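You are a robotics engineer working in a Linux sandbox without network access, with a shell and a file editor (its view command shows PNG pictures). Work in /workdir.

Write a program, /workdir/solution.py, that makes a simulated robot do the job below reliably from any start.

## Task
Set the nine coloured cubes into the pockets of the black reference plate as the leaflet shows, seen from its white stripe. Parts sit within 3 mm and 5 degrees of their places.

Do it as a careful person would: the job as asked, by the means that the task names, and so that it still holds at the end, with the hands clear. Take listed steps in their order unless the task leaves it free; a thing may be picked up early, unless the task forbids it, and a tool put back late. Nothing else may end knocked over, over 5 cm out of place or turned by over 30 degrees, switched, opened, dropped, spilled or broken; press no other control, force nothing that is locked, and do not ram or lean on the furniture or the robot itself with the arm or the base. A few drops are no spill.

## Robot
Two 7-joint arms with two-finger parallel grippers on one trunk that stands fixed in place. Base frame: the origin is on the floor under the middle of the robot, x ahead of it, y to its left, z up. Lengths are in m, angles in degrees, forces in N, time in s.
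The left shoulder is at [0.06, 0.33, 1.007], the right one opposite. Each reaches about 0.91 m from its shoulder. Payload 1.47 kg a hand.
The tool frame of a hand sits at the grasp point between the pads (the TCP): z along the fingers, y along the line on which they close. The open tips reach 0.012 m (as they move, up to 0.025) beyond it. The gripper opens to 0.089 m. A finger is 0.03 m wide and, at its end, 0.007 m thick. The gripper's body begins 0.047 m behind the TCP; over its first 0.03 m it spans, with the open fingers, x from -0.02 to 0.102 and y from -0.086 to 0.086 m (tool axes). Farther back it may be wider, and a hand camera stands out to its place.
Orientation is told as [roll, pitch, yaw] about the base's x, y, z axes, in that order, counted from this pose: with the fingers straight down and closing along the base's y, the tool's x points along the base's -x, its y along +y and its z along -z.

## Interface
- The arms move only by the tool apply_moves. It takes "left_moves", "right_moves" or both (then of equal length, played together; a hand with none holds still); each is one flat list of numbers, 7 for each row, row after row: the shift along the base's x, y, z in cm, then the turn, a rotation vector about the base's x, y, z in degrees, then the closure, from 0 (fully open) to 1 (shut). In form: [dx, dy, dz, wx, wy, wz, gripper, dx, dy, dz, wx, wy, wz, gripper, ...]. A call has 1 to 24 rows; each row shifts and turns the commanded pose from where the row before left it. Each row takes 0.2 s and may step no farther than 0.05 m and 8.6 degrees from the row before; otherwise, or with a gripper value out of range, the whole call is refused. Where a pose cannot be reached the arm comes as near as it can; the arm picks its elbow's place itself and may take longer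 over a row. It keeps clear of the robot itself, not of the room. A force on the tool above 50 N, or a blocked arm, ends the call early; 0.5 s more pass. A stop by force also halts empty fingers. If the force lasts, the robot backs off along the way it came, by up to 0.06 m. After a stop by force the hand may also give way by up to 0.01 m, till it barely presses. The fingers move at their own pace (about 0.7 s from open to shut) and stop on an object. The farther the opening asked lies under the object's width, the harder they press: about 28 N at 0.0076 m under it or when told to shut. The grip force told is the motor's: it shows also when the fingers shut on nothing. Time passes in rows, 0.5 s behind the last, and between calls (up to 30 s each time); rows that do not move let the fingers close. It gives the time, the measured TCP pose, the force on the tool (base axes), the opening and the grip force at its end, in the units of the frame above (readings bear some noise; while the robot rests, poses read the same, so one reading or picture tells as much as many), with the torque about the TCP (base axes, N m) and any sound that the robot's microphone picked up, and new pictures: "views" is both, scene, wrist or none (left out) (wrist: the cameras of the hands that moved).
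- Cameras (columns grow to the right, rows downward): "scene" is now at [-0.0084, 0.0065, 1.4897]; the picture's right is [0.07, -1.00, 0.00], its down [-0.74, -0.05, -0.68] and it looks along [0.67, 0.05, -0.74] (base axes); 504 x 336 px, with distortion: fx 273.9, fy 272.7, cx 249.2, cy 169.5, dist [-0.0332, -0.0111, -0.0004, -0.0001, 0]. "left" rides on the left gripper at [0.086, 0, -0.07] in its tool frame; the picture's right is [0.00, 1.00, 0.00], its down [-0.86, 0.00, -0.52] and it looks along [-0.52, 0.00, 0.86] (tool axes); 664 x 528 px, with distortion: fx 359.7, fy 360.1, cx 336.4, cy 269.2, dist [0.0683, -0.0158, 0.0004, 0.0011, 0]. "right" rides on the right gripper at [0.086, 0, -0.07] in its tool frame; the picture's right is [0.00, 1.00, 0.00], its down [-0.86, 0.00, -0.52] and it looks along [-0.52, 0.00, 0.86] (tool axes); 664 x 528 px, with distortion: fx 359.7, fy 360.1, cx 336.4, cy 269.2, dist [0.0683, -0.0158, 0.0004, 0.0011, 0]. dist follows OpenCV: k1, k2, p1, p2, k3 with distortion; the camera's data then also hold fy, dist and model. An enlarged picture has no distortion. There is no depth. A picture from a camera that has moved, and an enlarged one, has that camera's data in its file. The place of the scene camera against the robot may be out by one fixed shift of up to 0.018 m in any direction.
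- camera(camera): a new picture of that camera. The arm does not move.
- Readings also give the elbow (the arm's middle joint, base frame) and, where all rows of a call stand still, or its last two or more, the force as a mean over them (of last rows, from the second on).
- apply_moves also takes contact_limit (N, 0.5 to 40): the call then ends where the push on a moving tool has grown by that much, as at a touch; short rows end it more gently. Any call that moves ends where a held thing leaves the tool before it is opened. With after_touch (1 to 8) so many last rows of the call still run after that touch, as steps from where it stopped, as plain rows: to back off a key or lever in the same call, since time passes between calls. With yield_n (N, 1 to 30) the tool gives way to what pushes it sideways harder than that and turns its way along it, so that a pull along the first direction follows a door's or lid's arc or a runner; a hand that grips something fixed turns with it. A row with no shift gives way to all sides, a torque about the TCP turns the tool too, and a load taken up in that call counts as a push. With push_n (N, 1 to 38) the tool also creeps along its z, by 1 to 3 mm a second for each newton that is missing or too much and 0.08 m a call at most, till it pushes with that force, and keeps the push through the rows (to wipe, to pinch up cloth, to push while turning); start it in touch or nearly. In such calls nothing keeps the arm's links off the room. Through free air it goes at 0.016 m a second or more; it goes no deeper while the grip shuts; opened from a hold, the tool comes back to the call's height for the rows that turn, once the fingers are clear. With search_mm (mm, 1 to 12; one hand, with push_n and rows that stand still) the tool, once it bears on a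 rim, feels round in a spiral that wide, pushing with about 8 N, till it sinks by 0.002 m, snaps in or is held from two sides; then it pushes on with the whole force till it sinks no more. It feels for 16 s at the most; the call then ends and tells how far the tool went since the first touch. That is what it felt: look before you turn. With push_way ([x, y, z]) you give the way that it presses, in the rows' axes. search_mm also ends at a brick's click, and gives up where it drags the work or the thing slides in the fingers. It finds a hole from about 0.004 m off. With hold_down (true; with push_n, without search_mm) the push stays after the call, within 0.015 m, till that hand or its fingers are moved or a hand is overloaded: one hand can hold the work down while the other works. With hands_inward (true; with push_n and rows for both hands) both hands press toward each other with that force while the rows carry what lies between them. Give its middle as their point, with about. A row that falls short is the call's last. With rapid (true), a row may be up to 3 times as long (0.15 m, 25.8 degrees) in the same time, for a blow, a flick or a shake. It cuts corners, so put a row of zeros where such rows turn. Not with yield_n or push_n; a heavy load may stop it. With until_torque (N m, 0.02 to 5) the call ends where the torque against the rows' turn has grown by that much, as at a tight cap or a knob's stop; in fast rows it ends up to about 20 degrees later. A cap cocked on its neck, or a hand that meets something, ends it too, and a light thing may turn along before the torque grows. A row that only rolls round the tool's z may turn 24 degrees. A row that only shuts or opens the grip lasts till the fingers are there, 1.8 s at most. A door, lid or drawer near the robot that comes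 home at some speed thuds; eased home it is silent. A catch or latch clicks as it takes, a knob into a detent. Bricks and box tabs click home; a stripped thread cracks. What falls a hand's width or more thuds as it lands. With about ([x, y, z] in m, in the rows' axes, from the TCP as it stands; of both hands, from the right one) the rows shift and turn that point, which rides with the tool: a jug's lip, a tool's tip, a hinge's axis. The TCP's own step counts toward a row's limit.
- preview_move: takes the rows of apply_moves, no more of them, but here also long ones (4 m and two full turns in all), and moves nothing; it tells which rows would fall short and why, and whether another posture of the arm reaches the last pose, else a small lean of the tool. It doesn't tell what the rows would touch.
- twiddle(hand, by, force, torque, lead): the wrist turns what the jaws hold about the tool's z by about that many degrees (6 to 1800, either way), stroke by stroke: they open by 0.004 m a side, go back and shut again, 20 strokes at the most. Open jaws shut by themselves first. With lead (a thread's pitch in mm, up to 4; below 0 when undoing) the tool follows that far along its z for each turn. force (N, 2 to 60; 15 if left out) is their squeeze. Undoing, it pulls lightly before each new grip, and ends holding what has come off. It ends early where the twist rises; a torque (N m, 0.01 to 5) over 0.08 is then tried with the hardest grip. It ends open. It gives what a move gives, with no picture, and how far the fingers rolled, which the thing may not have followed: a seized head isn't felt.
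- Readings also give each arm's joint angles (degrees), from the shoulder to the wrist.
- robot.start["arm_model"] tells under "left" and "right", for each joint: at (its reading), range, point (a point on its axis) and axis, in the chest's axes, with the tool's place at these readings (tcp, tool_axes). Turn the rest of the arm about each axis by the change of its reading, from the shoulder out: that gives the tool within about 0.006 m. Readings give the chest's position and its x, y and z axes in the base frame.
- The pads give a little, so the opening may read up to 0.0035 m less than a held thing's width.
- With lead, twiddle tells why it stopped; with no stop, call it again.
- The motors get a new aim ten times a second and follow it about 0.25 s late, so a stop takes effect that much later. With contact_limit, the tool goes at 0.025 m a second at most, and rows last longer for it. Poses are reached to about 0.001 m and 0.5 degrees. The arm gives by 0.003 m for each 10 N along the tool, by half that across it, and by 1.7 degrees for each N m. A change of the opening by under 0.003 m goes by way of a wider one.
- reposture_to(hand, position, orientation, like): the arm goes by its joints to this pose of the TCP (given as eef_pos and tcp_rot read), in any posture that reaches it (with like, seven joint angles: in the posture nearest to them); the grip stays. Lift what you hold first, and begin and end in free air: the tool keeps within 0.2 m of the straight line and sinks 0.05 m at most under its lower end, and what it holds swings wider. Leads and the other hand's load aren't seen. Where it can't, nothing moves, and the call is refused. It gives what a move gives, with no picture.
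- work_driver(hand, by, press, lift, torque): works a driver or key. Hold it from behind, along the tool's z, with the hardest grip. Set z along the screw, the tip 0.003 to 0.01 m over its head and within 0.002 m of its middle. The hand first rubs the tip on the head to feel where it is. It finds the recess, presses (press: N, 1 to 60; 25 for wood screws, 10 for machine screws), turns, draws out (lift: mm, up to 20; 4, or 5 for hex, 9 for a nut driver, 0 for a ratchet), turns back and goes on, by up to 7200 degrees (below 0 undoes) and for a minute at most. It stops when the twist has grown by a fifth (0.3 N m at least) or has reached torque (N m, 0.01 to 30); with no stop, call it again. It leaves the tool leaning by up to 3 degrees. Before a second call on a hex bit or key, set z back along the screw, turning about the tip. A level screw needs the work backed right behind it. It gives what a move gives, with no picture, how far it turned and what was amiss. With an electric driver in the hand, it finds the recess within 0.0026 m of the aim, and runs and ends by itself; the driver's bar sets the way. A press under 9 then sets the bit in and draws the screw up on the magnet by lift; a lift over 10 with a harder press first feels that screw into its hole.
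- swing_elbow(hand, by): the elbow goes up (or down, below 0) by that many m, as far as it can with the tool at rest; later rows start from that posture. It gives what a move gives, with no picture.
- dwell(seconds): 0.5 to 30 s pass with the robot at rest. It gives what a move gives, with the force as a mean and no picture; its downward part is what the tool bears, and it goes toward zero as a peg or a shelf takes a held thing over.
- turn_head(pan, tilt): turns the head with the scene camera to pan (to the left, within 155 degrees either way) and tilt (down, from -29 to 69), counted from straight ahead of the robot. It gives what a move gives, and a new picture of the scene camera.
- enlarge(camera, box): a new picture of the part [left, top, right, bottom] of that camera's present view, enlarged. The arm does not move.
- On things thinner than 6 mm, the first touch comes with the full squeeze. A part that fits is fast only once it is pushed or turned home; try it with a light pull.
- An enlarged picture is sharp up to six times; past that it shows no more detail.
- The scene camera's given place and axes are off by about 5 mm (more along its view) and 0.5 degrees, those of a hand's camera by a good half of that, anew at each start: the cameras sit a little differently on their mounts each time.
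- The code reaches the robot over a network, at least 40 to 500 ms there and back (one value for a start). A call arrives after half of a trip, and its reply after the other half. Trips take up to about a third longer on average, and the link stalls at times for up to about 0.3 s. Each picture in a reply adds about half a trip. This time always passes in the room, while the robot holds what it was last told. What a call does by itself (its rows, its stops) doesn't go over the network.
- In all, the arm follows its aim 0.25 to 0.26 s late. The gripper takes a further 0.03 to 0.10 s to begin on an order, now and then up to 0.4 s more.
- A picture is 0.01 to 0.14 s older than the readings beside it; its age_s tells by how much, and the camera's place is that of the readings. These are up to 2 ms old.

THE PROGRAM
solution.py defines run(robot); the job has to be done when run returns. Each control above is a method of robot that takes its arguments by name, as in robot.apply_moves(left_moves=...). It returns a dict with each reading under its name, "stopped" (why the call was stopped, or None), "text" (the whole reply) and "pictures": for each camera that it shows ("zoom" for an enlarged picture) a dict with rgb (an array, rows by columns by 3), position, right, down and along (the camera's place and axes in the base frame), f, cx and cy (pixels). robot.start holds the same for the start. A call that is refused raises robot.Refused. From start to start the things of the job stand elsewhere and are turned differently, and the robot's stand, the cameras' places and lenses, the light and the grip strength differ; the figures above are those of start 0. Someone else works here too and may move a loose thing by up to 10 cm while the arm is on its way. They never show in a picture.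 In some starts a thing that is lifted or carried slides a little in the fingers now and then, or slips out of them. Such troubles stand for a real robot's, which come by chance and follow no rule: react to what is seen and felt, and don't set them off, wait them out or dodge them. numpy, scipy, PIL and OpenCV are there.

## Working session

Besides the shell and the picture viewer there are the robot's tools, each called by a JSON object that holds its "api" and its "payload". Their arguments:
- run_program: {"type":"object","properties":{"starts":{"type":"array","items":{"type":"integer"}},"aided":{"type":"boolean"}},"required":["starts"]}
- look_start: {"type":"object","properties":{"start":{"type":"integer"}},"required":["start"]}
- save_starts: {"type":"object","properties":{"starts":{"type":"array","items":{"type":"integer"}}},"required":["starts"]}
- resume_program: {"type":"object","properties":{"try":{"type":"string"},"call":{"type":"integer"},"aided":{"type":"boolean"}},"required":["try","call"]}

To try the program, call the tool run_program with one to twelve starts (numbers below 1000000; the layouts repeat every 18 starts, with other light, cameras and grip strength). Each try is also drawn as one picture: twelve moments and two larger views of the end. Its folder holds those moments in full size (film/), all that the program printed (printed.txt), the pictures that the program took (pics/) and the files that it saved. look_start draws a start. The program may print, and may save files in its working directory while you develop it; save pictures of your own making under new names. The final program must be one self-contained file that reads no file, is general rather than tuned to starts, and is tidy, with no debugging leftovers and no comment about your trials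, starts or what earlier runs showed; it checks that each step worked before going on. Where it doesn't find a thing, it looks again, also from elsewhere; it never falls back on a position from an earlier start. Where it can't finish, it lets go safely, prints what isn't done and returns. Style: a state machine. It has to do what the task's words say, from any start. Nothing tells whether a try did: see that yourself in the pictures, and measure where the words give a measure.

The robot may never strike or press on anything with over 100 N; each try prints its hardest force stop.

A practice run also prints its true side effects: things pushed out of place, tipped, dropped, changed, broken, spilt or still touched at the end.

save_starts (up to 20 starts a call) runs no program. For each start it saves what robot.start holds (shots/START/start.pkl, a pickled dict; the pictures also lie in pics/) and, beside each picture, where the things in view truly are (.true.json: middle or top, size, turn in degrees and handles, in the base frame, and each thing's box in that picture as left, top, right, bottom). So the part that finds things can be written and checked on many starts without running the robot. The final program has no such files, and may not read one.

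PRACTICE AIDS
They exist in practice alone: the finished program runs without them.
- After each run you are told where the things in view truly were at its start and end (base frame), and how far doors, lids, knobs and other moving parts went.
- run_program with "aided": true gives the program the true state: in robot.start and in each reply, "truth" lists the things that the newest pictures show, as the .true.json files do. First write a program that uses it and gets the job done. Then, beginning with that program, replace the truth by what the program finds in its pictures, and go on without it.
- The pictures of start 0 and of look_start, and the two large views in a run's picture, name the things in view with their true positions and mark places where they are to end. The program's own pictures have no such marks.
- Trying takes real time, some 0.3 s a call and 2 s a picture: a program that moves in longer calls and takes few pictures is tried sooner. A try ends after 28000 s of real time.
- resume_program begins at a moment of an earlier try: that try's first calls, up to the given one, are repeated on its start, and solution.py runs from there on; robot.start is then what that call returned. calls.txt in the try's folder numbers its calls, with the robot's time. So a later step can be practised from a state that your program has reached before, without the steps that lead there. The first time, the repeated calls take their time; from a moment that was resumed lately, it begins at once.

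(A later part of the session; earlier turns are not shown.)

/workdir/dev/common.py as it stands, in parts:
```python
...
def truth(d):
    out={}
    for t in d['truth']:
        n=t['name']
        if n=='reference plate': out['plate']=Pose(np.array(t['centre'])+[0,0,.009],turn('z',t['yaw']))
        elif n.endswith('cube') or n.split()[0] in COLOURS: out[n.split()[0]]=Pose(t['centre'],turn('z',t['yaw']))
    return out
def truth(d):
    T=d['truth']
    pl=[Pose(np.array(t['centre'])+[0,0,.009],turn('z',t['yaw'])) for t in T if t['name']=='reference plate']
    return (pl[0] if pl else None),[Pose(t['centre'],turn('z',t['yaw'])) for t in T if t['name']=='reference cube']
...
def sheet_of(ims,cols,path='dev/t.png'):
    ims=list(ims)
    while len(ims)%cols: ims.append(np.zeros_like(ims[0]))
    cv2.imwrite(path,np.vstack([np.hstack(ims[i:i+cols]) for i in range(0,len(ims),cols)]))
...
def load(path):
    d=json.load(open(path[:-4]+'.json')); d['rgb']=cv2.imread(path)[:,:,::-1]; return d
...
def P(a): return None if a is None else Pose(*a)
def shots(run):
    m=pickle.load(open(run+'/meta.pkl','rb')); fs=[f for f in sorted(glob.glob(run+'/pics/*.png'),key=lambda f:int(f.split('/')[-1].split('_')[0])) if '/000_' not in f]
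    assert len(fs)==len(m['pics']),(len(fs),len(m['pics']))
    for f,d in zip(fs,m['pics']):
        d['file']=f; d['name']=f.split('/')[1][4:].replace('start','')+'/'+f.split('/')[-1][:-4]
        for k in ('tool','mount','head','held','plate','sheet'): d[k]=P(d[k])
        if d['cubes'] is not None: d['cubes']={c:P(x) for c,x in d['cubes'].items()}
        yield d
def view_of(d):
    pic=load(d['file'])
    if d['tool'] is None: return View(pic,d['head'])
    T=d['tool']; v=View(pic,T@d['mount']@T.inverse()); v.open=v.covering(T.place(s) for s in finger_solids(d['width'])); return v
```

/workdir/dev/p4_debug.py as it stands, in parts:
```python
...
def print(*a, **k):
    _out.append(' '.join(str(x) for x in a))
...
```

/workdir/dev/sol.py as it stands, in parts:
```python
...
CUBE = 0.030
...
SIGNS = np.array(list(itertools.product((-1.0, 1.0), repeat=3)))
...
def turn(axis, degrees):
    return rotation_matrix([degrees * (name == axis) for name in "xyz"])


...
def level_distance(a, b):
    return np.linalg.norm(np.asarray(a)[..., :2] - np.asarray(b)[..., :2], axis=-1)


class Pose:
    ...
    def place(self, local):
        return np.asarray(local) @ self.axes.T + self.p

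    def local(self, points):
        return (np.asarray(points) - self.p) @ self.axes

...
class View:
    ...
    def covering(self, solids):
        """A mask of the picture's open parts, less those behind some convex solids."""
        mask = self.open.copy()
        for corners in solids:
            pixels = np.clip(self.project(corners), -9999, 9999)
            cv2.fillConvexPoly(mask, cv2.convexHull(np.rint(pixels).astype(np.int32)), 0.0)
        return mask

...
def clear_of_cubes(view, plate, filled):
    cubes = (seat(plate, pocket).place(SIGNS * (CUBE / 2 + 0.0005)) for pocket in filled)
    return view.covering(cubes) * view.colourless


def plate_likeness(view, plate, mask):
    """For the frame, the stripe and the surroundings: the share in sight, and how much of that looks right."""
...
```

View /workdir/dev/t.png

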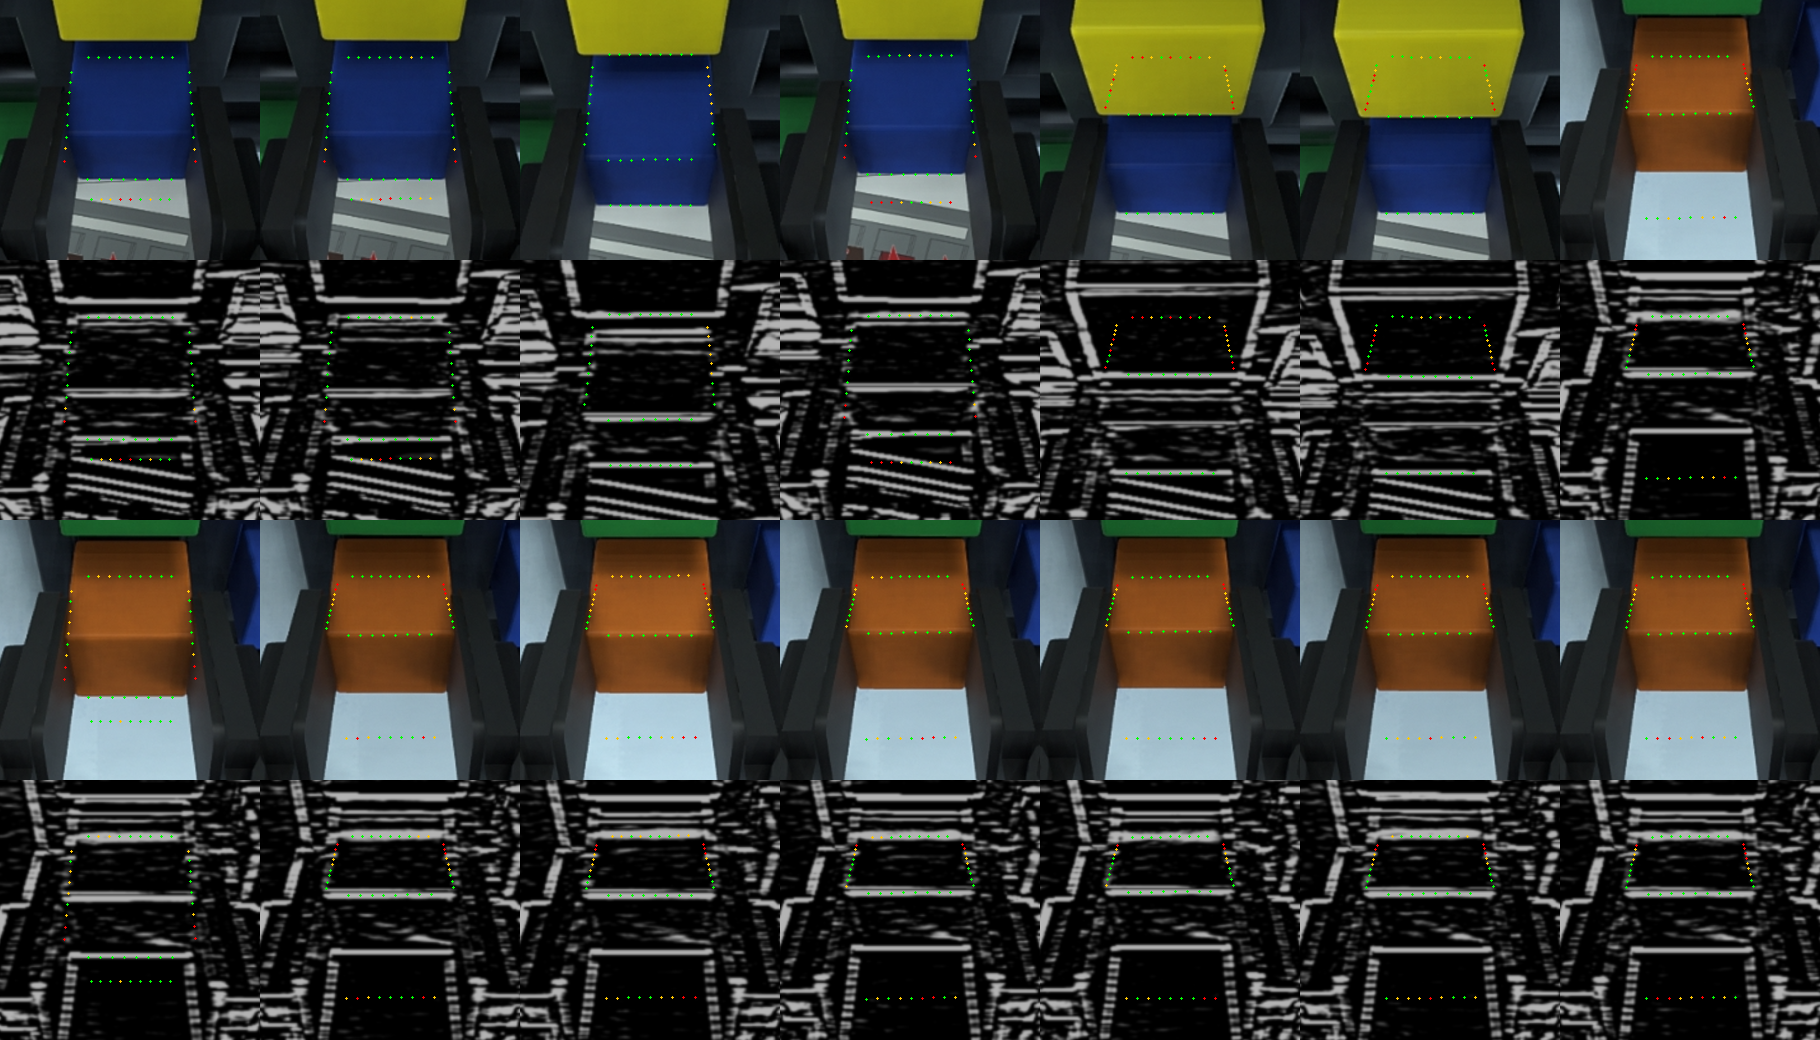

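```bash
cd /workdir && cat > dev/t15.py <<'E'
from common import *
for run in sys.argv[1:]:
    m=pickle.load(open(run+'/meta.pkl','rb')); last=None; out=[]; first=[]
    for d in m['pics']:
        if d['holds'] and d['truth']:
            T=P(d['tool']); _,cs=truth(d); t=min(cs,key=lambda c:np.linalg.norm(c.p-T.p)); tp=T.local(t.p)*1000
            if np.linalg.norm(tp-(0,0,28))>25: continue
            if last and last[0]==d['colour'] and d['call']-last[2]<9:
                if np.linalg.norm(tp-last[1])>0.7: out.append('%s c%d %s lean%d %s'%(d['colour'],d['call'],d['state'],d['lean'],tp-last[1]))
            else:
                e=tp-P(d['held']).p*1000
                first.append(e)
                if np.abs(e).max()>2.8: out.append('FIRST %s c%d lean%d %s'%(d['colour'],d['call'],d['lean'],e))
            last=(d['colour'],tp,d['call'])
    print(run, np.mean(first,axis=0) if first else '', np.std(first,axis=0) if first else '', ' | '.join(out))
E
python dev/t15.py runs/009* runs/010*; python - <<'E'
import pickle
m=pickle.load(open('/workdir/runs/010_start21/meta.pkl','rb'))
print([t for t in m['pics'][30]['truth']][:4])
E
```

```text
runs/009_start20 [ 0.6 -0.1  1.1] [0.4 0.3 2. ] FIRST purple c27 lean0 [0.6 0.4 3.6] | white c61 align lean14 [-0.7  0.8 -0. ] | green c83 align lean0 [0.4 0.5 0.7] | yellow c109 align lean0 [-0.7  0.3 -0.6] | blue c131 align lean20 [-0.1  0.7  0.7] | FIRST brown c172 lean7 [ 0.4 -0.1  5.2] | pink c220 align lean0 [-0.8 -0.4 -0.5]
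runs/009_start26 [-1.2 -0.1  1.4] [1.3 0.3 1.8] FIRST purple c28 lean14 [-2.9  0.5  1.1] | FIRST purple c48 lean7 [-1.2 -0.2  3.4] | purple c55 align lean7 [-0.5 -0.3 -0.5] | white c97 align lean7 [-0.2 -0.4 -0.6] | FIRST green c116 lean20 [ 0.8 -0.3  3.4] | yellow c143 align lean7 [ 0.2 -0.8  0.3] | yellow c145 align lean7 [-0.1  1.1  0.1] | blue c167 align lean20 [0.2 0.3 0.6] | orange c195 align lean14 [ 0.1  0.9 -0.3] | orange c197 align lean14 [-0.2 -0.9  0.2] | orange c199 align lean14 [0.3 0.8 0.8] | FIRST brown c218 lean7 [-4.  -0.9  3.1] | brown c221 align lean7 [-0.   0.8 -0.7] | brown c223 align lean7 [ 0.5 -0.   0.6] | brown c225 align lean7 [-0.9 -0.  -0.2] | brown c227 align lean7 [1.  0.7 0.4] | red c261 align lean20 [-0.5 -0.5  0.9] | red c267 align lean20 [ 1.1  0.5 -0.3] | red c270 carry lean20 [-1.1 -0.1  0.4] | red c286 carry lean20 [1.  0.2 0.5] | red c289 align lean20 [-0.2 -0.2 -0.8] | red c293 align lean20 [ 0.1  0.7 -0.2] | red c295 align lean20 [ 0.5 -0.4  0.6] | pink c318 align lean14 [-0.1  0.2 -0.7] | pink c320 align lean14 [0.6 0.4 0.2] | pink c322 align lean14 [-0.7 -0.8 -0.1] | pink c324 align lean14 [ 0.7  0.2 -0.2]
runs/009_start28 [-0.8 -0.   0.9] [0.6 0.2 0.9] white c54 align lean20 [-0.9  0.   0.5] | white c60 carry lean20 [ 0.3  0.7 -0. ] | white c82 align lean7 [-1.  -0.5 -0.7] | orange c174 align lean0 [0.2 0.5 0.6] | brown c198 align lean0 [ 0.7  0.4 -0. ] | red c224 align lean7 [-0.8  0.5  0.3] | red c226 align lean7 [ 0.7 -0.1 -0.5]
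runs/009_start34 [-0.3 -0.1  1.6] [0.8 0.3 1.9] white c84 align lean7 [ 0.9  0.7 -0.3] | white c88 align lean7 [ 0.2 -0.4  0.8] | white c90 align lean7 [-0.9  0.1 -0.4] | FIRST green c109 lean14 [0.1 0.  2.9] | green c133 align lean7 [ 0.8 -0.5 -0.3] | yellow c155 align lean0 [ 0.9 -0.4 -0.4] | orange c223 align lean7 [0.2 0.7 0.5] | FIRST brown c242 lean14 [-0.6  0.   6.9] | red c267 align lean20 [-0.7 -0.  -0.4] | pink c295 align lean14 [ 0.2 -0.9 -0.3] | pink c297 align lean14 [0.3 0.1 0.7]
runs/010_start18 [-0.4 -0.3  0.7] [0.9 0.3 1. ] purple c31 align lean0 [0.5 1.1 0.6] | green c88 align lean0 [-0.5  0.1  0.5] | yellow c111 align lean0 [-0.1  0.1 -1. ] | yellow c113 align lean0 [0.9 0.2 0.9] | yellow c118 carry lean0 [-0.5 -0.4 -0.5] | yellow c121 align lean0 [-0.  -0.  -0.7] | yellow c125 align lean0 [ 0.  -0.2  0.8] | blue c148 align lean20 [0.2 0.7 0.3] | blue c151 carry lean20 [ 0.8 -0.9 -0.4] | blue c154 align lean20 [-1.   0.3 -0.6] | blue c157 carry lean20 [0.7 0.1 0.5] | blue c166 align lean20 [-0.4  0.6 -0.5] | blue c175 carry lean20 [-0.5  0.7  0.5] | blue c177 carry lean20 [1.6 0.2 1. ] | blue c180 align lean20 [-0.9 -0.1 -1.5] | orange c205 align lean14 [-0.2  0.2  0.8] | orange c212 carry lean14 [ 0.5 -0.   0.6] | orange c215 align lean14 [-0.7  0.5 -0.5] | orange c221 align lean14 [-0.6 -0.3 -0.8] | orange c232 carry lean14 [-0.8 -0.7  0.9] | orange c234 carry lean14 [ 0.6  0.5 -0.5] | orange c237 align lean14 [ 0.7 -0.2 -0.7] | orange c240 carry lean14 [-0.5 -0.3  1.1] | orange c242 carry lean14 [-0.3  0.9 -0.6] | orange c248 carry lean14 [-0.5 -1.   0.6] | orange c250 carry lean14 [ 0.5  0.1 -0.5] | orange c256 carry lean14 [-0.6 -0.4 -0.3] | orange c258 carry lean14 [0.6 0.7 0.6] | orange c271 align lean14 [ 0.5 -0.1 -0.7] | orange c274 carry lean14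 [0.3 0.6 0.3] | orange c277 align lean14 [-0.4 -0.8 -0.2] | orange c282 carry lean14 [-0.4  1.2  0.1] | orange c284 carry lean14 [ 1.1 -0.5  0.6] | orange c287 align lean14 [-0.4 -0.6  0.1] | orange c296 carry lean14 [-0.4 -0.5 -0.3] | orange c298 carry lean14 [0.2 0.2 0.8] | orange c310 carry lean14 [ 0.1 -0.8  0.1] | orange c316 carry lean14 [-0.7  0.4 -0.1] | orange c318 carry lean14 [ 0.2 -1.   0.2] | orange c321 align lean14 [ 0.1  0.9 -0.7] | orange c326 carry lean14 [ 0.3 -0.5  0.9] | orange c334 carry lean14 [ 0.7  0.3 -0.3]
runs/010_start21 [-0.6 -0.2  0.5] [0.7 0.3 0.9] purple c44 align lean7 [ 0.8  0.6 -0.3] | white c74 align lean0 [-0.1 -0.3  0.9] | yellow c122 align lean7 [-0.3  0.9 -0.3] | yellow c124 align lean7 [-0.7 -0.3  0.2] | orange c169 align lean0 [-0.2 -0.3  0.7] | orange c171 align lean0 [0.2 0.9 0.1] | orange c173 align lean0 [ 0.2 -0.9 -0.3] | orange c175 align lean0 [-0.   0.9 -0.2] | pink c243 align lean14 [-0.4  0.7 -0.5] | pink c245 align lean14 [ 0.4 -0.6  0.3]
runs/010_start22   
runs/010_start24 [-0.4 -0.1  1.1] [0.9 0.4 1.1] green c72 align lean7 [ 0.5 -0.1 -0.8] | blue c118 carry lean0 [ 0.1 -0.6 -0.8] | blue c120 carry lean0 [-0.4  0.4  1. ] | blue c123 align lean0 [ 0.1  0.  -1.3] | orange c164 align lean0 [0.  0.8 0.1] | orange c167 carry lean0 [-0.5  0.2 -0.5] | orange c174 align lean0 [ 0.1 -0.   1. ] | orange c177 carry lean0 [-0.6 -0.8  0.4] | orange c189 carry lean0 [-0.6  0.5  0.1] | orange c191 carry lean0 [ 0.5 -0.6 -0.4] | orange c194 align lean0 [0.  0.8 0.7] | FIRST brown c213 lean7 [-0.4  0.3  4. ] | red c243 carry lean0 [0.2 0.2 1. ] | red c245 carry lean0 [-0.  -0.3 -1.4] | red c258 align lean0 [0.1 1.1 0.2] | pink c299 align lean0 [ 0.3 -1.1 -0.2] | pink c302 carry lean0 [-0.5  0.7  0.1] | pink c307 align lean0 [ 0.8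 -0.8  0.1] | pink c310 carry lean0 [-1.   0.3  0.2] | pink c312 carry lean0 [1.3 0.5 0.2] | pink c315 align lean0 [-0.7  0.1 -1. ] | pink c318 carry lean0 [ 0.1 -0.4  1. ] | pink c331 align lean0 [-0.4  0.3 -0.6] | pink c347 align lean0 [ 0.  -0.2  0.7] | pink c352 carry lean0 [0.  0.5 0.5] | pink c354 carry lean0 [ 0.  -0.3 -0.9] | pink c360 carry lean0 [-1.   0.2 -0.2] | pink c362 carry lean0 [0.3 0.  0.7] | pink c368 carry lean0 [ 0.4 -0.5  0.7] | pink c370 carry lean0 [-0.2  0.6  0.2] | pink c376 carry lean0 [-0.1 -0.8  0.4] | pink c381 align lean0 [-0.   0.7 -0.5] | pink c386 carry lean0 [0.  0.5 0.9] | pink c389 align lean0 [-0.2 -0.6 -0.5] | pink c392 carry lean0 [-0.7  0.  -0.3] | pink c394 carry lean0 [ 0.9 -0.3  0. ] | pink c397 align lean0 [-0.1  0.6  0.4]
runs/010_start25 [-0.5 -0.1  0.5] [1.1 0.3 1.1] purple c31 align lean0 [-0.6  0.5  0.5] | green c115 align lean0 [-0.4 -0.1 -0.9] | yellow c137 align lean14 [-0.9  0.6 -0.5] | blue c159 align lean14 [-0.5  0.5 -0.3] | orange c185 align lean20 [ 0.3  0.7 -0. ] | red c233 align lean7 [ 0.5 -0.3 -1. ]
runs/010_start27 [ 0.4 -0.   2.2] [1.5 0.5 2.7] FIRST purple c27 lean7 [-0.2 -0.6  4.3] | purple c30 align lean7 [0.5 0.9 0.6] | white c75 align lean0 [ 0.3 -0.   0.8] | yellow c127 align lean20 [-0.4 -0.8  0.2] | FIRST orange c172 lean7 [4.4 0.6 9.5] | orange c175 align lean7 [-1.  -0.6 -0.3] | orange c177 align lean7 [ 0.7 -0.   0. ] | orange c179 align lean7 [ 0.1 -0.6 -0.5] | brown c201 align lean0 [-1.  -0.  -0.5] | red c227 align lean0 [-0.   0.4 -0.6] | red c231 align lean0 [0.3 0.3 1. ] | pink c255 align lean0 [ 0.3 -0.7 -0.3]
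runs/010_start29 [0.  0.1 1.3] [0.5 0.2 0.9] purple c43 align lean14 [0.8 0.9 0.3] | white c65 align lean7 [-0.9  0.2 -0.4] | green c93 align lean0 [-0.2 -0.8  0.1] | green c95 align lean0 [ 0.2  0.7 -0.2] | green c97 align lean0 [-0.6 -0.5 -0.3] | FIRST brown c186 lean20 [-0.7 -0.4  2.9] | brown c191 align lean20 [-0.2  0.1 -0.7] | pink c237 carry lean0 [ 0.5 -0.5  0.4] | pink c239 carry lean0 [-0.7  0.   0.3] | pink c252 align lean0 [-0.4 -1.  -0.1] | pink c255 carry lean0 [0.3 0.7 0.1] | pink c264 carry lean0 [ 0.4  0.4 -0.7] | pink c266 carry lean0 [-0.2 -0.5  0.6] | pink c273 carry lean0 [-0.1  0.7  0.2] | pink c275 carry lean0 [ 0.3 -1.  -0.6] | pink c279 align lean0 [-0.8  0.3  0.6] | pink c282 carry lean0 [ 0.7  0.5 -0.4] | pink c288 align lean0 [-0.1 -0.1  0.9] | pink c297 align lean0 [ 0.7 -0.2 -0.1] | pink c315 align lean0 [-0.4 -0.4  0.5] | pink c318 carry lean0 [0.2 1.1 0.3] | pink c320 carry lean0 [ 0.1 -0.8 -0.8] | pink c324 align lean0 [-0.6  0.3  0.2] | pink c327 carry lean0 [ 0.7 -0.2 -0.1] | pink c329 carry lean0 [-0.4  0.3 -0.8] | pink c333 align lean0 [ 0.5 -0.2  1.1] | pink c345 carry lean0 [-0.8 -0.6 -0.1] | pink c347 carry lean0 [ 0.8  0.1 -0.4] | pink c356 carry lean0 [-0.2 -0.8 -0.3] | pink c360 align lean0 [-0.2  0.8  0.6] | pink c363 carry lean0 [-0.3 -0.5 -0.5] | pink c365 carry lean0 [ 1.2  0.3 -0.1] | pink c372 carry lean0 [-0.9  0.4 -0. ] | pink c374 carry lean0 [ 0.8 -0.4  0.1] | pink c383 carry lean0 [ 0.1  0.3 -1. ] | pink c387 align lean0 [ 0.2 -1.2  0.7] | pink c390 carry lean0 [-0.4  0.6 -0.4] | pink c392 carry lean0 [ 0.6 -0.4  0.5] | pink c396 align lean0 [0.1 0.8 0.1] | pink c399 carry lean0 [-0.1 -0.7 -0.4] | pink c408 carry lean0 [-0.4  0.5 -0.5] | pink c410 carry lean0 [0.4 0.4 0.9] | pink c414 align lean0 [-0.4 -0.6 -0.5] | pink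 c417 carry lean0 [-0.  -0.6 -0.7] | pink c419 carry lean0 [0.1 0.6 0.6] | pink c426 carry lean0 [ 0.3 -1.6 -0.4] | pink c428 carry lean0 [-0.1  1.3  0.2] | pink c432 align lean0 [-0.3 -0.8  0.1] | pink c446 carry lean0 [-0.8 -0.1 -0.7] | pink c455 carry lean0 [ 0.  -0.6 -0.5] | pink c471 carry lean0 [1.  0.  0.2] | pink c482 carry lean0 [0.4 0.4 0.9] | pink c489 carry lean0 [ 0.7 -0.1  0.3] | pink c513 align lean0 [-0.1  0.8 -0. ] | pink c516 carry lean0 [ 0.7 -0.4  0.5] | pink c522 align lean0 [-0.7 -0.6 -0.1] | pink c525 carry lean0 [ 0.9  0.5 -0.4] | pink c527 carry lean0 [-0.3  0.3  0.6] | pink c545 carry lean0 [ 0.5 -0.2  0.7] | pink c549 align lean0 [-0.8  0.4  0. ] | pink c552 carry lean0 [ 0.6 -0.  -0.6]
runs/010_start30 [-0.3  0.1  1.1] [0.5 0.5 1.5] purple c31 align lean0 [ 0.6 -0.7 -0.4] | white c75 align lean0 [-0.7  0.  -0.7] | white c80 carry lean0 [0.3 0.  0.9] | FIRST green c103 lean0 [-0.1  0.6  2.9] | yellow c145 carry lean0 [ 0.7 -0.5 -0.5] | yellow c148 align lean0 [-0.8  1.   0.7] | yellow c151 carry lean0 [ 0.4 -0.5 -1. ] | yellow c153 carry lean0 [-0.3  0.   1. ] | yellow c156 align lean0 [ 0.3 -0.6 -0.9] | yellow c158 align lean0 [-0.1  0.7 -0.2] | yellow c163 carry lean0 [ 0.1 -0.6 -0.4] | yellow c169 carry lean0 [-0.3  0.7  0.1] | yellow c171 carry lean0 [ 0.8 -1.   0.2] | yellow c177 carry lean0 [-1.4 -0.1  0.3] | yellow c179 carry lean0 [ 0.8  0.2 -0.5] | yellow c185 carry lean0 [-0.5 -0.6 -0. ] | yellow c187 carry lean0 [ 0.6  0.2 -0.3] | yellow c195 carry lean0 [ 0.1 -0.6  0.3] | yellow c198 align lean0 [-0.5  0.5  0.2] | yellow c201 carry lean0 [ 0.5 -0.7 -0.3] | yellow c203 carry lean0 [ 0.5  0.8 -0.4] | yellow c206 align lean0 [-0.9 -0.   0.6] | yellow c209 carry lean0 [ 0.5 -0.3 -0.4] | yellow c217 carry lean0 [0.9 0.4 0.6] | yellow c222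 align lean0 [ 0.  -0.7 -0.2] | yellow c227 carry lean0 [-0.   0.7  0.2] | yellow c230 align lean0 [-0.6 -0.7 -0.5] | yellow c238 align lean0 [0.2 0.2 0.7] | yellow c241 carry lean0 [-0.4 -0.2 -1. ] | yellow c243 carry lean0 [-0.  -0.5  0.6] | yellow c257 carry lean0 [ 0.3 -0.5  1.2] | yellow c259 carry lean0 [-0.2  0.5  0.9] | yellow c262 align lean0 [ 0.1 -0.7 -0.6] | yellow c269 carry lean0 [ 0.5  0.4 -0.7] | yellow c275 carry lean0 [-0.9  0.1  0.2] | yellow c280 align lean0 [-0.2  0.1 -0.7] | yellow c283 carry lean0 [0.6 0.4 0.3]
runs/010_start31   
runs/010_start32 [-0.5 -0.2  1.1] [0.5 0.3 0.9] purple c32 align lean0 [-0.1  1.1 -0.3] | white c54 align lean7 [-0.1  0.9  0.8] | green c82 align lean0 [-0.8 -0.1 -0.2] | blue c128 align lean20 [-0.3  0.6  0.7] | blue c130 align lean20 [ 0.6 -0.6 -1. ] | orange c153 align lean0 [ 0.6  0.2 -0.7] | red c201 align lean0 [-0.7 -0.8  0. ] | pink c227 align lean7 [-0.9 -0.2  0.6]
runs/010_start33 [ 0.3 -0.1  0.3] [0.7 0.4 1. ] white c52 align lean14 [-0.3 -2.  -0.6] | white c54 align lean14 [0.6 1.  0.3] | green c78 align lean14 [-0.2  0.3  0.8] | yellow c119 align lean0 [ 1.   0.3 -0.6] | yellow c122 carry lean0 [0.3 0.2 1.4] | yellow c124 carry lean0 [-0.5 -0.4 -0.5] | yellow c132 carry lean0 [ 0.6 -0.5 -0.2] | yellow c138 carry lean0 [-0.4  0.3  0.6] | yellow c140 carry lean0 [-0.3 -0.1 -0.7] | blue c168 carry lean0 [-0.1 -0.4  0.9] | blue c174 carry lean0 [-0.8 -0.4  0.5] | blue c176 carry lean0 [ 0.7 -0.4 -0.9] | blue c179 align lean0 [-0.1  0.3  0.7] | blue c182 carry lean0 [ 0.8  0.4 -0.4] | blue c184 carry lean0 [-0.5  0.   1.1] | blue c187 align lean0 [-0.1 -0.4 -1.1] | blue c198 carry lean0 [-0.8 -0.3 -0.2] | blue c200 carry lean0 [ 0.7  0.2 -0.1] | blue c203 align lean0 [-0.3 -1.   0.4] | blue c213 align lean0 [ 0.6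  0.8 -0.1] | orange c295 align lean0 [ 0.4 -0.5  0.4] | orange c298 carry lean0 [-0.4  1.   0.5] | orange c300 carry lean0 [ 0.1 -0.8 -1. ] | orange c303 align lean0 [1.  0.3 0.2] | brown c329 align lean7 [ 0.9 -0.7  0.3] | brown c331 align lean7 [-0.6 -0.2  0.4] | brown c348 carry lean7 [ 0.2 -1.   0.1] | brown c351 align lean7 [-0.8  0.6  0.1] | brown c353 align lean7 [ 0.5 -0.1 -0.6] | red c394 align lean0 [ 0.5  0.7 -0.9] | red c397 carry lean0 [-0.4 -0.9  0.4] | red c402 align lean0 [ 0.4 -0.1 -0.8] | red c407 carry lean0 [-1.3 -0.   0.6] | red c409 carry lean0 [ 0.6 -0.6 -0.1] | red c423 carry lean0 [ 0.3 -0.9  0.1] | red c428 align lean0 [-1.   0.8 -0. ] | red c438 align lean0 [0.4 0.5 0.7] | red c443 carry lean0 [-0.2 -0.7 -0.7] | red c446 align lean0 [-0.   0.9 -0. ]
runs/010_start35 [ 0.3 -0.1  1.2] [0.9 0.4 1.6] FIRST white c50 lean20 [1.9 0.  3.8] | white c72 align lean14 [0.4 0.2 0.6] | green c94 align lean0 [ 0.6 -0.3  0.4] | FIRST yellow c113 lean0 [ 1.6 -0.6  3.7] | yellow c115 carry lean0 [-0.8  1.2  0.1] | yellow c118 align lean0 [ 0.1 -1.  -0.4] | blue c142 align lean14 [-0.8  0.   0.5] | orange c164 align lean0 [-0.3  0.   1.1] | brown c187 align lean0 [ 0.1 -0.9  0.6] | red c211 align lean0 [ 0.2  0.8 -0.2] | pink c237 align lean0 [ 0.8  0.8 -0.4] | pink c239 align lean0 [-0.8 -0.9 -0.5]
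[{'name': 'reference plate', 'centre': [0.575, 0.25, 0.859], 'size': [0.149, 0.161, 0.019], 'yaw': -1.0, 'tilt': 0, 'foot_top_z': [0.85, 0.869]}, {'name': 'reference cube', 'centre': [0.527, 0.303, 0.887], 'size': [0.03, 0.03, 0.03], 'yaw': 178.0, 'tilt': 0, 'foot_top_z': [0.872, 0.902]}, {'name': 'reference cube', 'centre': [0.575, 0.302, 0.873], 'size': [0.03, 0.03, 0.03], 'yaw': 89.0, 'tilt': 0, 'foot_top_z': [0.858, 0.888]}, {'name': 'reference cube', 'centre': [0.622, 0.301, 0.873], 'size': [0.03, 0.03, 0.03], 'yaw': -1.0, 'tilt': 0, 'foot_top_z': [0.858, 0.888]}]
```

```bash
cd /workdir && head -24 runs/010_start21/log.txt | cut -c1-230; echo; head -12 runs/010_start22/log.txt | cut -c1-230; echo; cat runs/010_start31/log.txt | cut -c1-230
```

```text
[6 11s 0.2c] prepare>READ_LEAFLET left mount p [-0.08 -3.84 -3.38] r [ 0.308 -0.023  0.063] right mount p [-0.39  1.07 -0.94] r [-0.046 -0.007 -0.177]
[8 12s 0.2c] read_leaflet>MEASURE_PLATE (716.6 48.2 845.1 y-87.4 t61.1) purple white green yellow blue orange brown red pink
[12 17s 1.7c] measure_plate>SURVEY plate (574.4 248.9 868.3 y-1.0 t0.0) bench 0.8503 head [-15.4   8.3   6.8] sheet (701.2 56.5 852.0 y-87.4 t61.1)
[16 22s 1.2c] survey>CHOOSE re(582 101 866) or(480 -5 865) ye(473 80 866) gr(578 -196 868) bl(563 -34 868) pu(530 48 868) pi(647 -119 866) br(583 -91 869) wh(466 -69 866)
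[18 22s 0.0c] choose>APPROACH purple left (7, 0.0, 0.046) pick (526.7 48.6 895.5 y-12.1 t7.0) tw19 drop (619.4 301.1 900.6 y-1.0 t7.0) tw2 spot False cost 0.8
[21 29s 0.9c] approach>GRASP (529.8 48.8 869.3 y-103.2 t0.4) (7, 0.0, 0.046)
[24 35s 0.0c] grasp>CARRY off [-0.2  0.4 -0.6] w29.9
The purple cube slipped out of the fingers.
[26 40s 0.0c] carry>SURVEY held [ 0.3  0.  27.4] [0. 7. 0.] off [ 0.4  0.3 47.5]
   call 27 apply_moves  stopped in row 1 (left hand): the held thing left the tool; the commanded pose is now the measured one
[30 43s 1.2c] survey>CHOOSE re(582 101 866) or(480 -5 866) ye(472 80 866) gr(578 -196 868) bl(563 -34 868) pu(622 267 871) pi(648 -119 866) br(583 -92 869) wh(466 -69 866)
[32 43s 0.0c] choose>APPROACH purple left (7, 0.0, 0.046) pick (619.0 267.6 898.5 y-4.9 t7.0) tw1 drop (619.4 301.1 900.6 y-1.0 t7.0) tw2 spot False cost 1.4
[35 50s 0.7c] approach>GRASP (609.5 262.1 884.5 y-93.5 t0.3) (7, 0.0, 0.046)
[38 56s 0.0c] grasp>CARRY off [-1.2 -0.5 -0.3] w30.1
[41 59s 0.7c] carry>ALIGN held [-0.5 -0.3 26.7] [ 0.  7. -0.] off [-0.2 -0.1 60.7]
[46 65s 0.5c] align>INSERT held [-1.  -0.  27.1] [ 0.   7.  -0.4] off [-0.3  0.2 14.5] plate (574.5 249.7 868.9 y-1.1 t0.0)
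[47 68s 0.0c] insert>RELEASE held [-1.  -0.  27.1] [ 0.   7.  -0.4] off [-0.6 -0.5 -0.2]
[50 71s 0.2c] release>SURVEY 
[54 75s 1.1c] survey>CHOOSE re(582 100 866) or(480 -5 865) ye(473 80 866) gr(578 -196 868) bl(563 -34 868) pi(648 -119 866) br(584 -92 868) wh(465 -69 867)
[56 75s 0.0c] choose>APPROACH white left (0, 0.0, 0.046) pick (465.4 -68.8 892.5 y-10.7 t0.0) tw34 drop (575.3 302.3 899.7 y-1.1 t0.0) tw2 spot False cost 0.5
[59 82s 0.9c] approach>GRASP (467.6 -67.3 865.6 y-100.8 t0.3) (0, 0.0, 0.046)
[62 89s 0.0c] grasp>CARRY off [-0.1 -1.   0.2] w29.6
[65 95s 0.5c] carry>ALIGN held [ 0.1 -0.1 26.4] [ 0.   0.  -0.2] off [-1.2 -0.4 52.6]
[74 103s 0.9c] align>INSERT held [-0.2 -0.3 25.7] [ 0.   0.  -0.3] off [-0.7  0.  14.5] plate (574.5 249.3 868.9 y-1.0 t0.0)

[6 11s 0.2c] prepare>READ_LEAFLET left mount p [-0.87  0.63  0.77] r [-0.167 -0.139  0.106] right mount p [-0.01 -1.5  -5.65] r [ 0.17  -0.047  0.056]
[8 12s 0.2c] read_leaflet>MEASURE_PLATE (627.7 147.0 847.6 y-87.5 t60.7) purple white green yellow blue orange brown red pink
[21 29s 4.0c] measure_plate>SURVEY plate (487.2 338.0 867.9 y147.3 t0.0) bench 0.8499 head [-22.9   0.2  20.3] sheet (604.8 147.2 867.9 y-87.5 t60.7)
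The plate is no longer where it was.
[26 34s 0.1c] survey>MEASURE_PLATE 
[30 39s 1.7c] measure_plate>SURVEY plate (478.8 324.9 868.2 y-32.7 t0.0) bench 0.8502 head [-22.9   0.2  20.3] sheet (604.8 147.2 867.9 y-87.5 t60.7)
The plate is no longer where it was.
[34 43s 0.1c] survey>MEASURE_PLATE 
[38 47s 1.8c] measure_plate>SURVEY plate (478.8 324.7 868.3 y-32.7 t0.0) bench 0.8503 head [-22.9   0.2  20.3] sheet (604.8 147.2 867.9 y-87.5 t60.7)
The plate is no longer where it was.
[42 52s 0.1c] survey>MEASURE_PLATE 
[46 56s 1.7c] measure_plate>SURVEY plate (479.0 325.1 868.2 y-32.6 t0.0) bench 0.8502 head [-22.9   0.2  20.3] sheet (604.8 147.2 867.9 y-87.5 t60.7)

[6 12s 0.2c] prepare>READ_LEAFLET left mount p [-2.01  0.41  2.35] r [ 0.027 -0.18  -0.139] right mount p [-2.08 -1.38  0.89] r [ 0.107 -0.193  0.088]
[8 14s 0.2c] read_leaflet>MEASURE_PLATE (678.6 -7.1 845.9 y-87.6 t60.1) purple white green yellow blue orange brown red pink
The plate is not to be found.
[50 95s 11.8c] measure_plate>FINISH plate None bench 0.8459 head [0. 0. 0.] sheet (678.6 -7.1 845.9 y-87.6 t60.1)
[52 101s 0.0c] finish>DONE 
Not done: the red cube is not in its pocket (stopped early).
Not done: the orange cube is not in its pocket (stopped early).
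Not done: the yellow cube is not in its pocket (stopped early).
Not done: the green cube is not in its pocket (stopped early).
Not done: the blue cube is not in its pocket (stopped early).
Not done: the purple cube is not in its pocket (stopped early).
Not done: the pink cube is not in its pocket (stopped early).
Not done: the brown cube is not in its pocket (stopped early).
Not done: the white cube is not in its pocket (stopped early).
```

```bash
cd /workdir && cat > dev/t16.py <<'E'
from common import *
ims=[]
for run,n in (('runs/010_start22',16),('runs/010_start31',10)):
    for i,d in enumerate(shots(run)):
        if i<n and d['state']=='measure_plate':
            im=cv2.imread(d['file']); print(d['name'],im.shape, [ (t['centre'],t['yaw']) for t in d['truth'] or [] if t['name']=='reference plate'])
            k=min(480/im.shape[1],380/im.shape[0]); im=cv2.resize(im,None,fx=k,fy=k,interpolation=cv2.INTER_AREA)
            c=np.zeros((380,480,3),np.uint8); c[:im.shape[0],:im.shape[1]]=im; cv2.putText(c,d['name'],(5,20),0,0.6,(0,0,255),2); ims.append(c)
sheet_of(ims[:16],4)
E
python dev/t16.py
```

```text
22/011_zoom (332, 504, 3) [([0.479, 0.325, 0.859], -33.0)]
22/012_zoom (332, 504, 3) [([0.479, 0.325, 0.859], -33.0)]
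22/014_left (528, 664, 3) [([0.479, 0.325, 0.859], -33.0)]
22/017_left (528, 664, 3) [([0.479, 0.325, 0.859], -33.0)]
22/020_scene (336, 504, 3) [([0.479, 0.325, 0.859], -33.0)]
22/021_zoom (332, 504, 3) [([0.479, 0.325, 0.859], -33.0)]
22/022_zoom (332, 504, 3) [([0.479, 0.325, 0.859], -33.0)]
22/024_left (528, 664, 3) [([0.479, 0.325, 0.859], -33.0)]
22/031_zoom (332, 504, 3) [([0.479, 0.325, 0.859], -33.0)]
31/011_zoom (332, 504, 3) [([0.555, 0.115, 0.859], -91.0)]
31/012_zoom (332, 504, 3) [([0.555, 0.115, 0.859], -91.0)]
31/015_left (528, 664, 3) [([0.555, 0.115, 0.859], -91.0)]
31/017_left (528, 664, 3) [([0.555, 0.115, 0.859], -91.0)]
31/021_scene (336, 504, 3) [([0.555, 0.115, 0.859], -91.0)]
31/022_zoom (332, 504, 3) [([0.555, 0.115, 0.859], -91.0)]
```

View /workdir/dev/t.png

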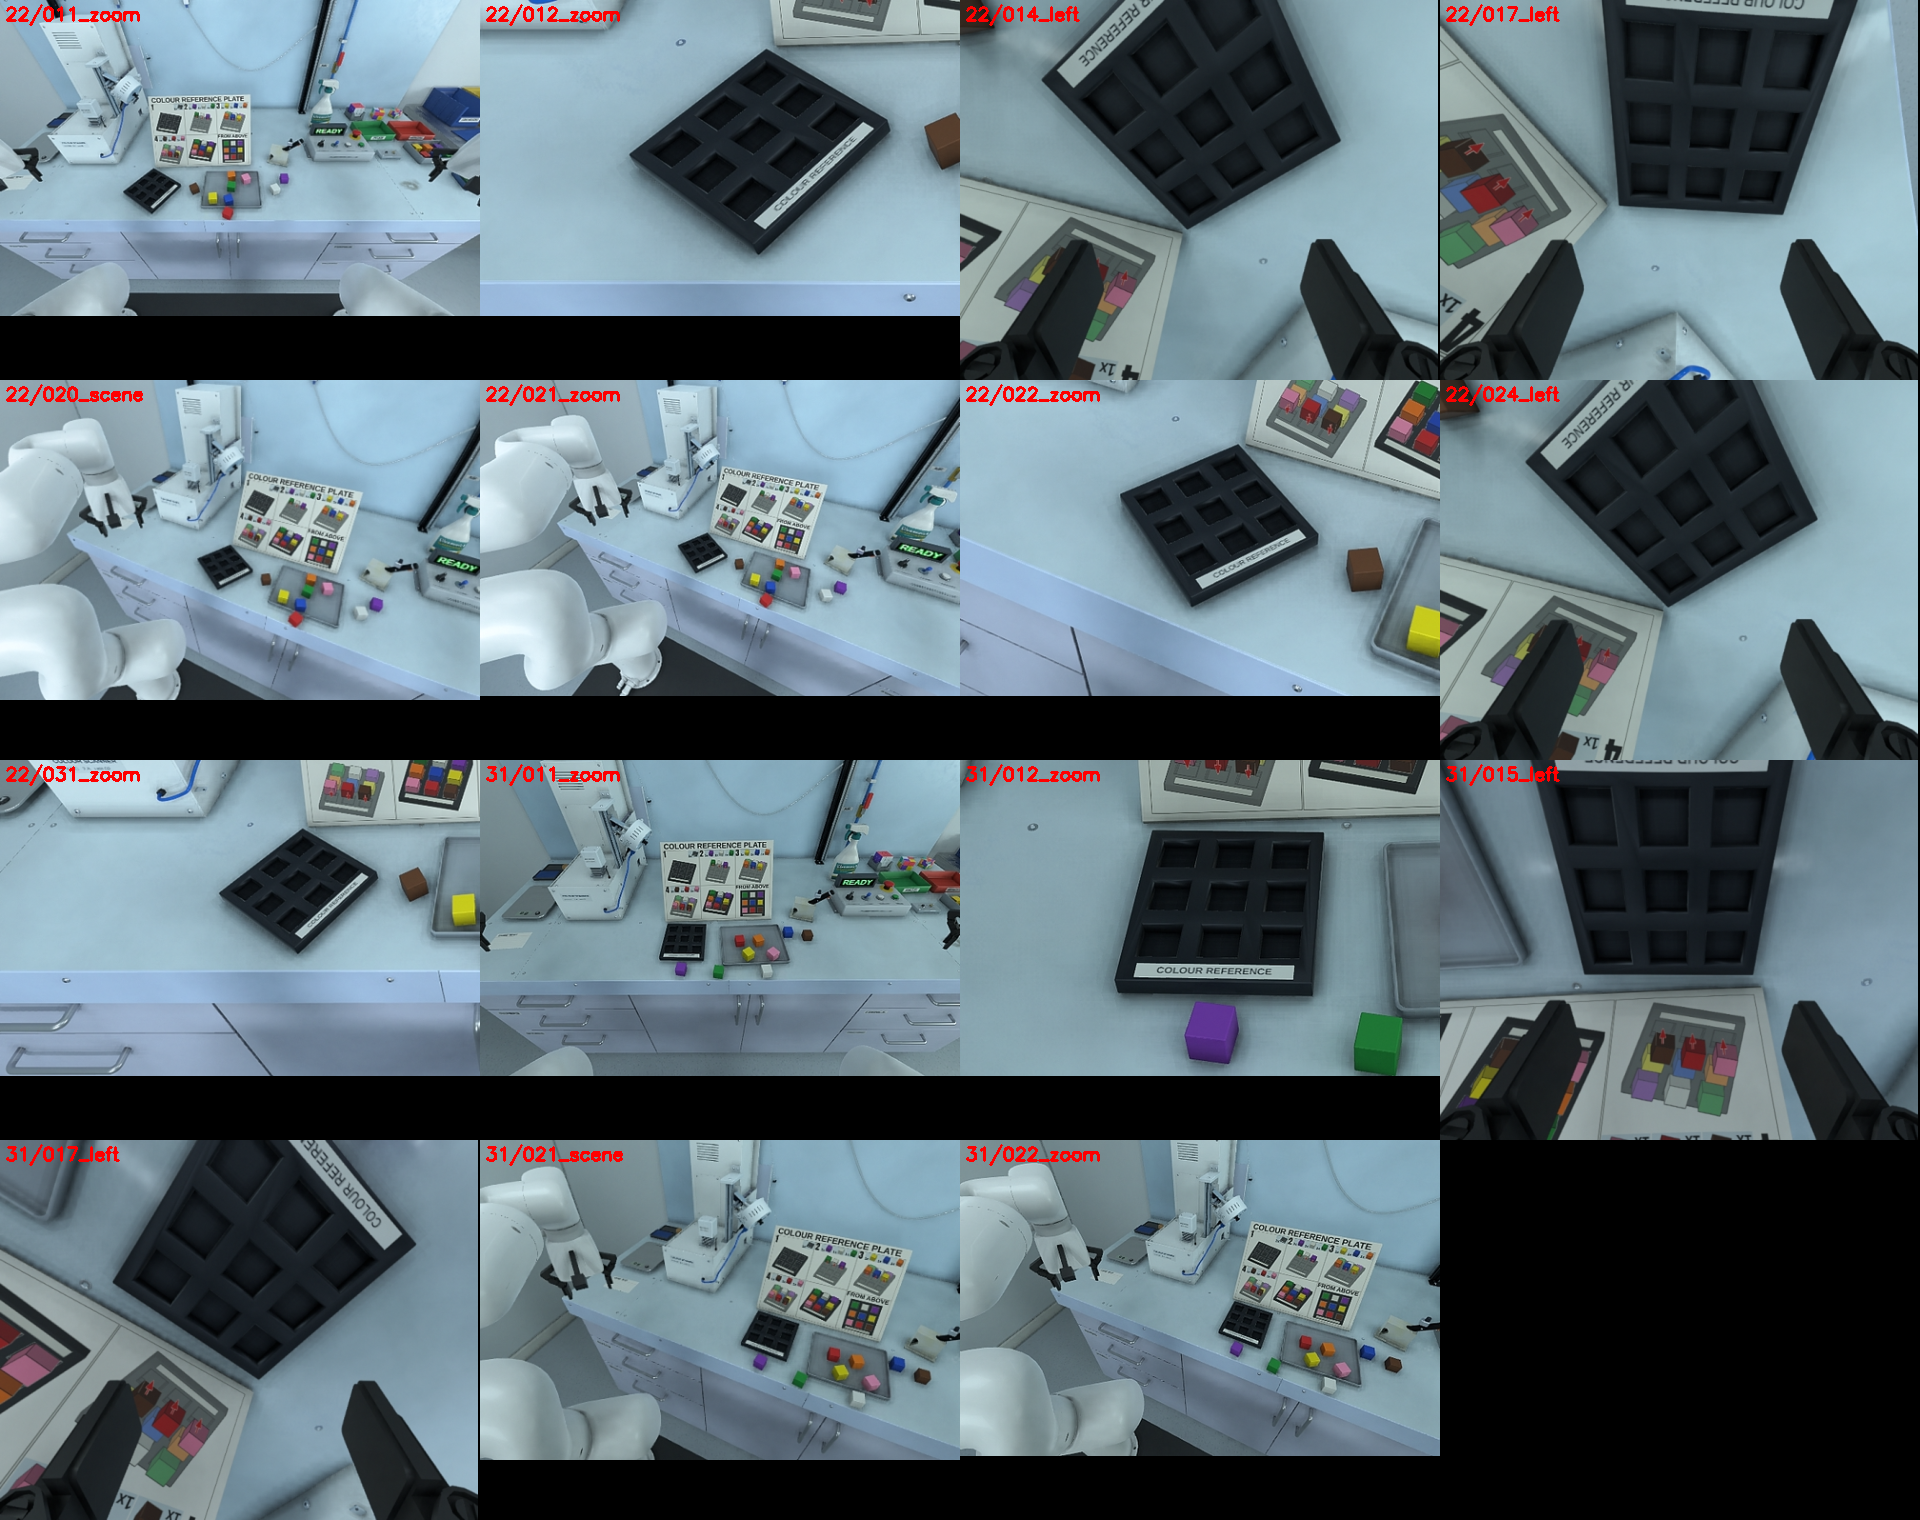

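```bash
cd /workdir && cat > dev/t17.py <<'E'
from common import *
# track_plate with the true prior: which pictures fail and why
ims=[];n=0;bad=0;moved=[]
for run in sys.argv[1:]:
    m=pickle.load(open(run+'/meta.pkl','rb'))
    pl=[t for d in m['pics'] for t in d['truth'] or [] if t['name']=='reference plate']
    print(run,'plate path',pl[0]['centre'],pl[0]['yaw'],pl[-1]['centre'],pl[-1]['yaw'])
    if '22' in run or '31' in run: continue
    k=0; last=None
    for d in shots(run):
        if d['plate'] is None or d['state'] not in('carry','align','release','inspect','survey'): continue
        if d['tool'] is not None and level_distance(d['tool'].p,d['plate'].p)>0.1: continue
        if d['tool'] is None:
            first=last!=d['call']-1; last=d['call']
            if not first or d['cam']!='zoom': continue
        v=view_of(d)
        if d['holds']: v.open=v.covering([(d['tool']@Pose((0,0,.027),turn('y',d['lean']))).place(SIGNS*(CUBE/2+0.002))])
        filled=[d['pockets'][c] for c in d['seated']]
        mask=clear_of_cubes(v,d['plate'],filled)
        seen,right=plate_likeness(v,d['plate'],mask); n+=1
        if d['tool'] is None and seen[0]<0.02: continue
        if not(seen[0]>0.05 and seen[2]>0.15 and right.min()>0.75):
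            bad+=1;k+=1
            if k<4:
                print('  ',d['name'],d['state'],len(filled),np.round(seen*100),np.round(right*100))
                im=cv2.imread(d['file']); im[mask<0.5]=im[mask<0.5]*0.6+np.array([0,0,90]); im=cv2.resize(im,(400,318)); cv2.putText(im,d['name'],(5,20),0,0.6,(0,255,255),2); ims.append(im)
print(n,bad)
if ims: sheet_of(ims[:12],4)
E
python dev/t17.py runs/009* runs/010*
```

```text
runs/009_start20 plate path [0.581, 0.202, 0.859] -73.0 [0.581, 0.202, 0.859] -73.0
runs/009_start26 plate path [0.678, 0.14, 0.859] 18.0 [0.678, 0.14, 0.859] 18.0
   26/115_left carry 1 [77. 84. 61.] [ 97.  69. 100.]
runs/009_start28 plate path [0.648, 0.076, 0.859] -88.0 [0.649, 0.076, 0.859] -89.0
runs/009_start34 plate path [0.675, 0.156, 0.859] -90.0 [0.673, 0.157, 0.859] -90.0
runs/010_start18 plate path [0.584, 0.27, 0.859] 172.0 [0.584, 0.27, 0.859] 172.0
   18/074_zoom survey 1 [55.  6. 38.] [ 30. 100.  94.]
   18/108_left align 1 [63.  4. 29.] [100.  53. 100.]
   18/212_left align 3 [43.  1. 51.] [ 96.  67. 100.]
runs/010_start21 plate path [0.575, 0.25, 0.859] -1.0 [0.574, 0.25, 0.859] -1.0
runs/010_start22 plate path [0.479, 0.325, 0.859] -33.0 [0.479, 0.325, 0.859] -33.0
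runs/010_start24 plate path [0.634, 0.176, 0.859] -113.0 [0.634, 0.176, 0.859] -113.0
runs/010_start25 plate path [0.627, 0.118, 0.859] -28.0 [0.627, 0.118, 0.859] -28.0
runs/010_start27 plate path [0.513, 0.227, 0.859] -4.0 [0.513, 0.227, 0.859] -4.0
runs/010_start29 plate path [0.612, 0.105, 0.859] 44.0 [0.612, 0.105, 0.859] 44.0
   29/274_right carry 8 [13. 28. 66.] [ 64. 100.  91.]
   29/280_right align 8 [12. 23. 50.] [ 58. 100.  88.]
   29/283_right carry 8 [14. 29. 65.] [ 65. 100.  91.]
runs/010_start30 plate path [0.586, 0.096, 0.859] 150.0 [0.586, 0.096, 0.859] 150.0
runs/010_start31 plate path [0.555, 0.115, 0.859] -91.0 [0.555, 0.115, 0.859] -91.0
runs/010_start32 plate path [0.522, 0.291, 0.859] 22.0 [0.522, 0.291, 0.859] 22.0
runs/010_start33 plate path [0.627, 0.232, 0.859] 128.0 [0.627, 0.232, 0.859] 128.0
   33/211_left align 4 [35. 38. 73.] [ 92.  67. 100.]
   33/220_left align 4 [36. 38. 74.] [ 92.  68. 100.]
   33/223_left carry 4 [53. 45. 66.] [98. 42. 98.]
runs/010_start35 plate path [0.521, 0.193, 0.859] -9.0 [0.519, 0.191, 0.859] -9.0
   35/283_right release 8 [28. 55. 64.] [ 98.  73. 100.]
984 85
```

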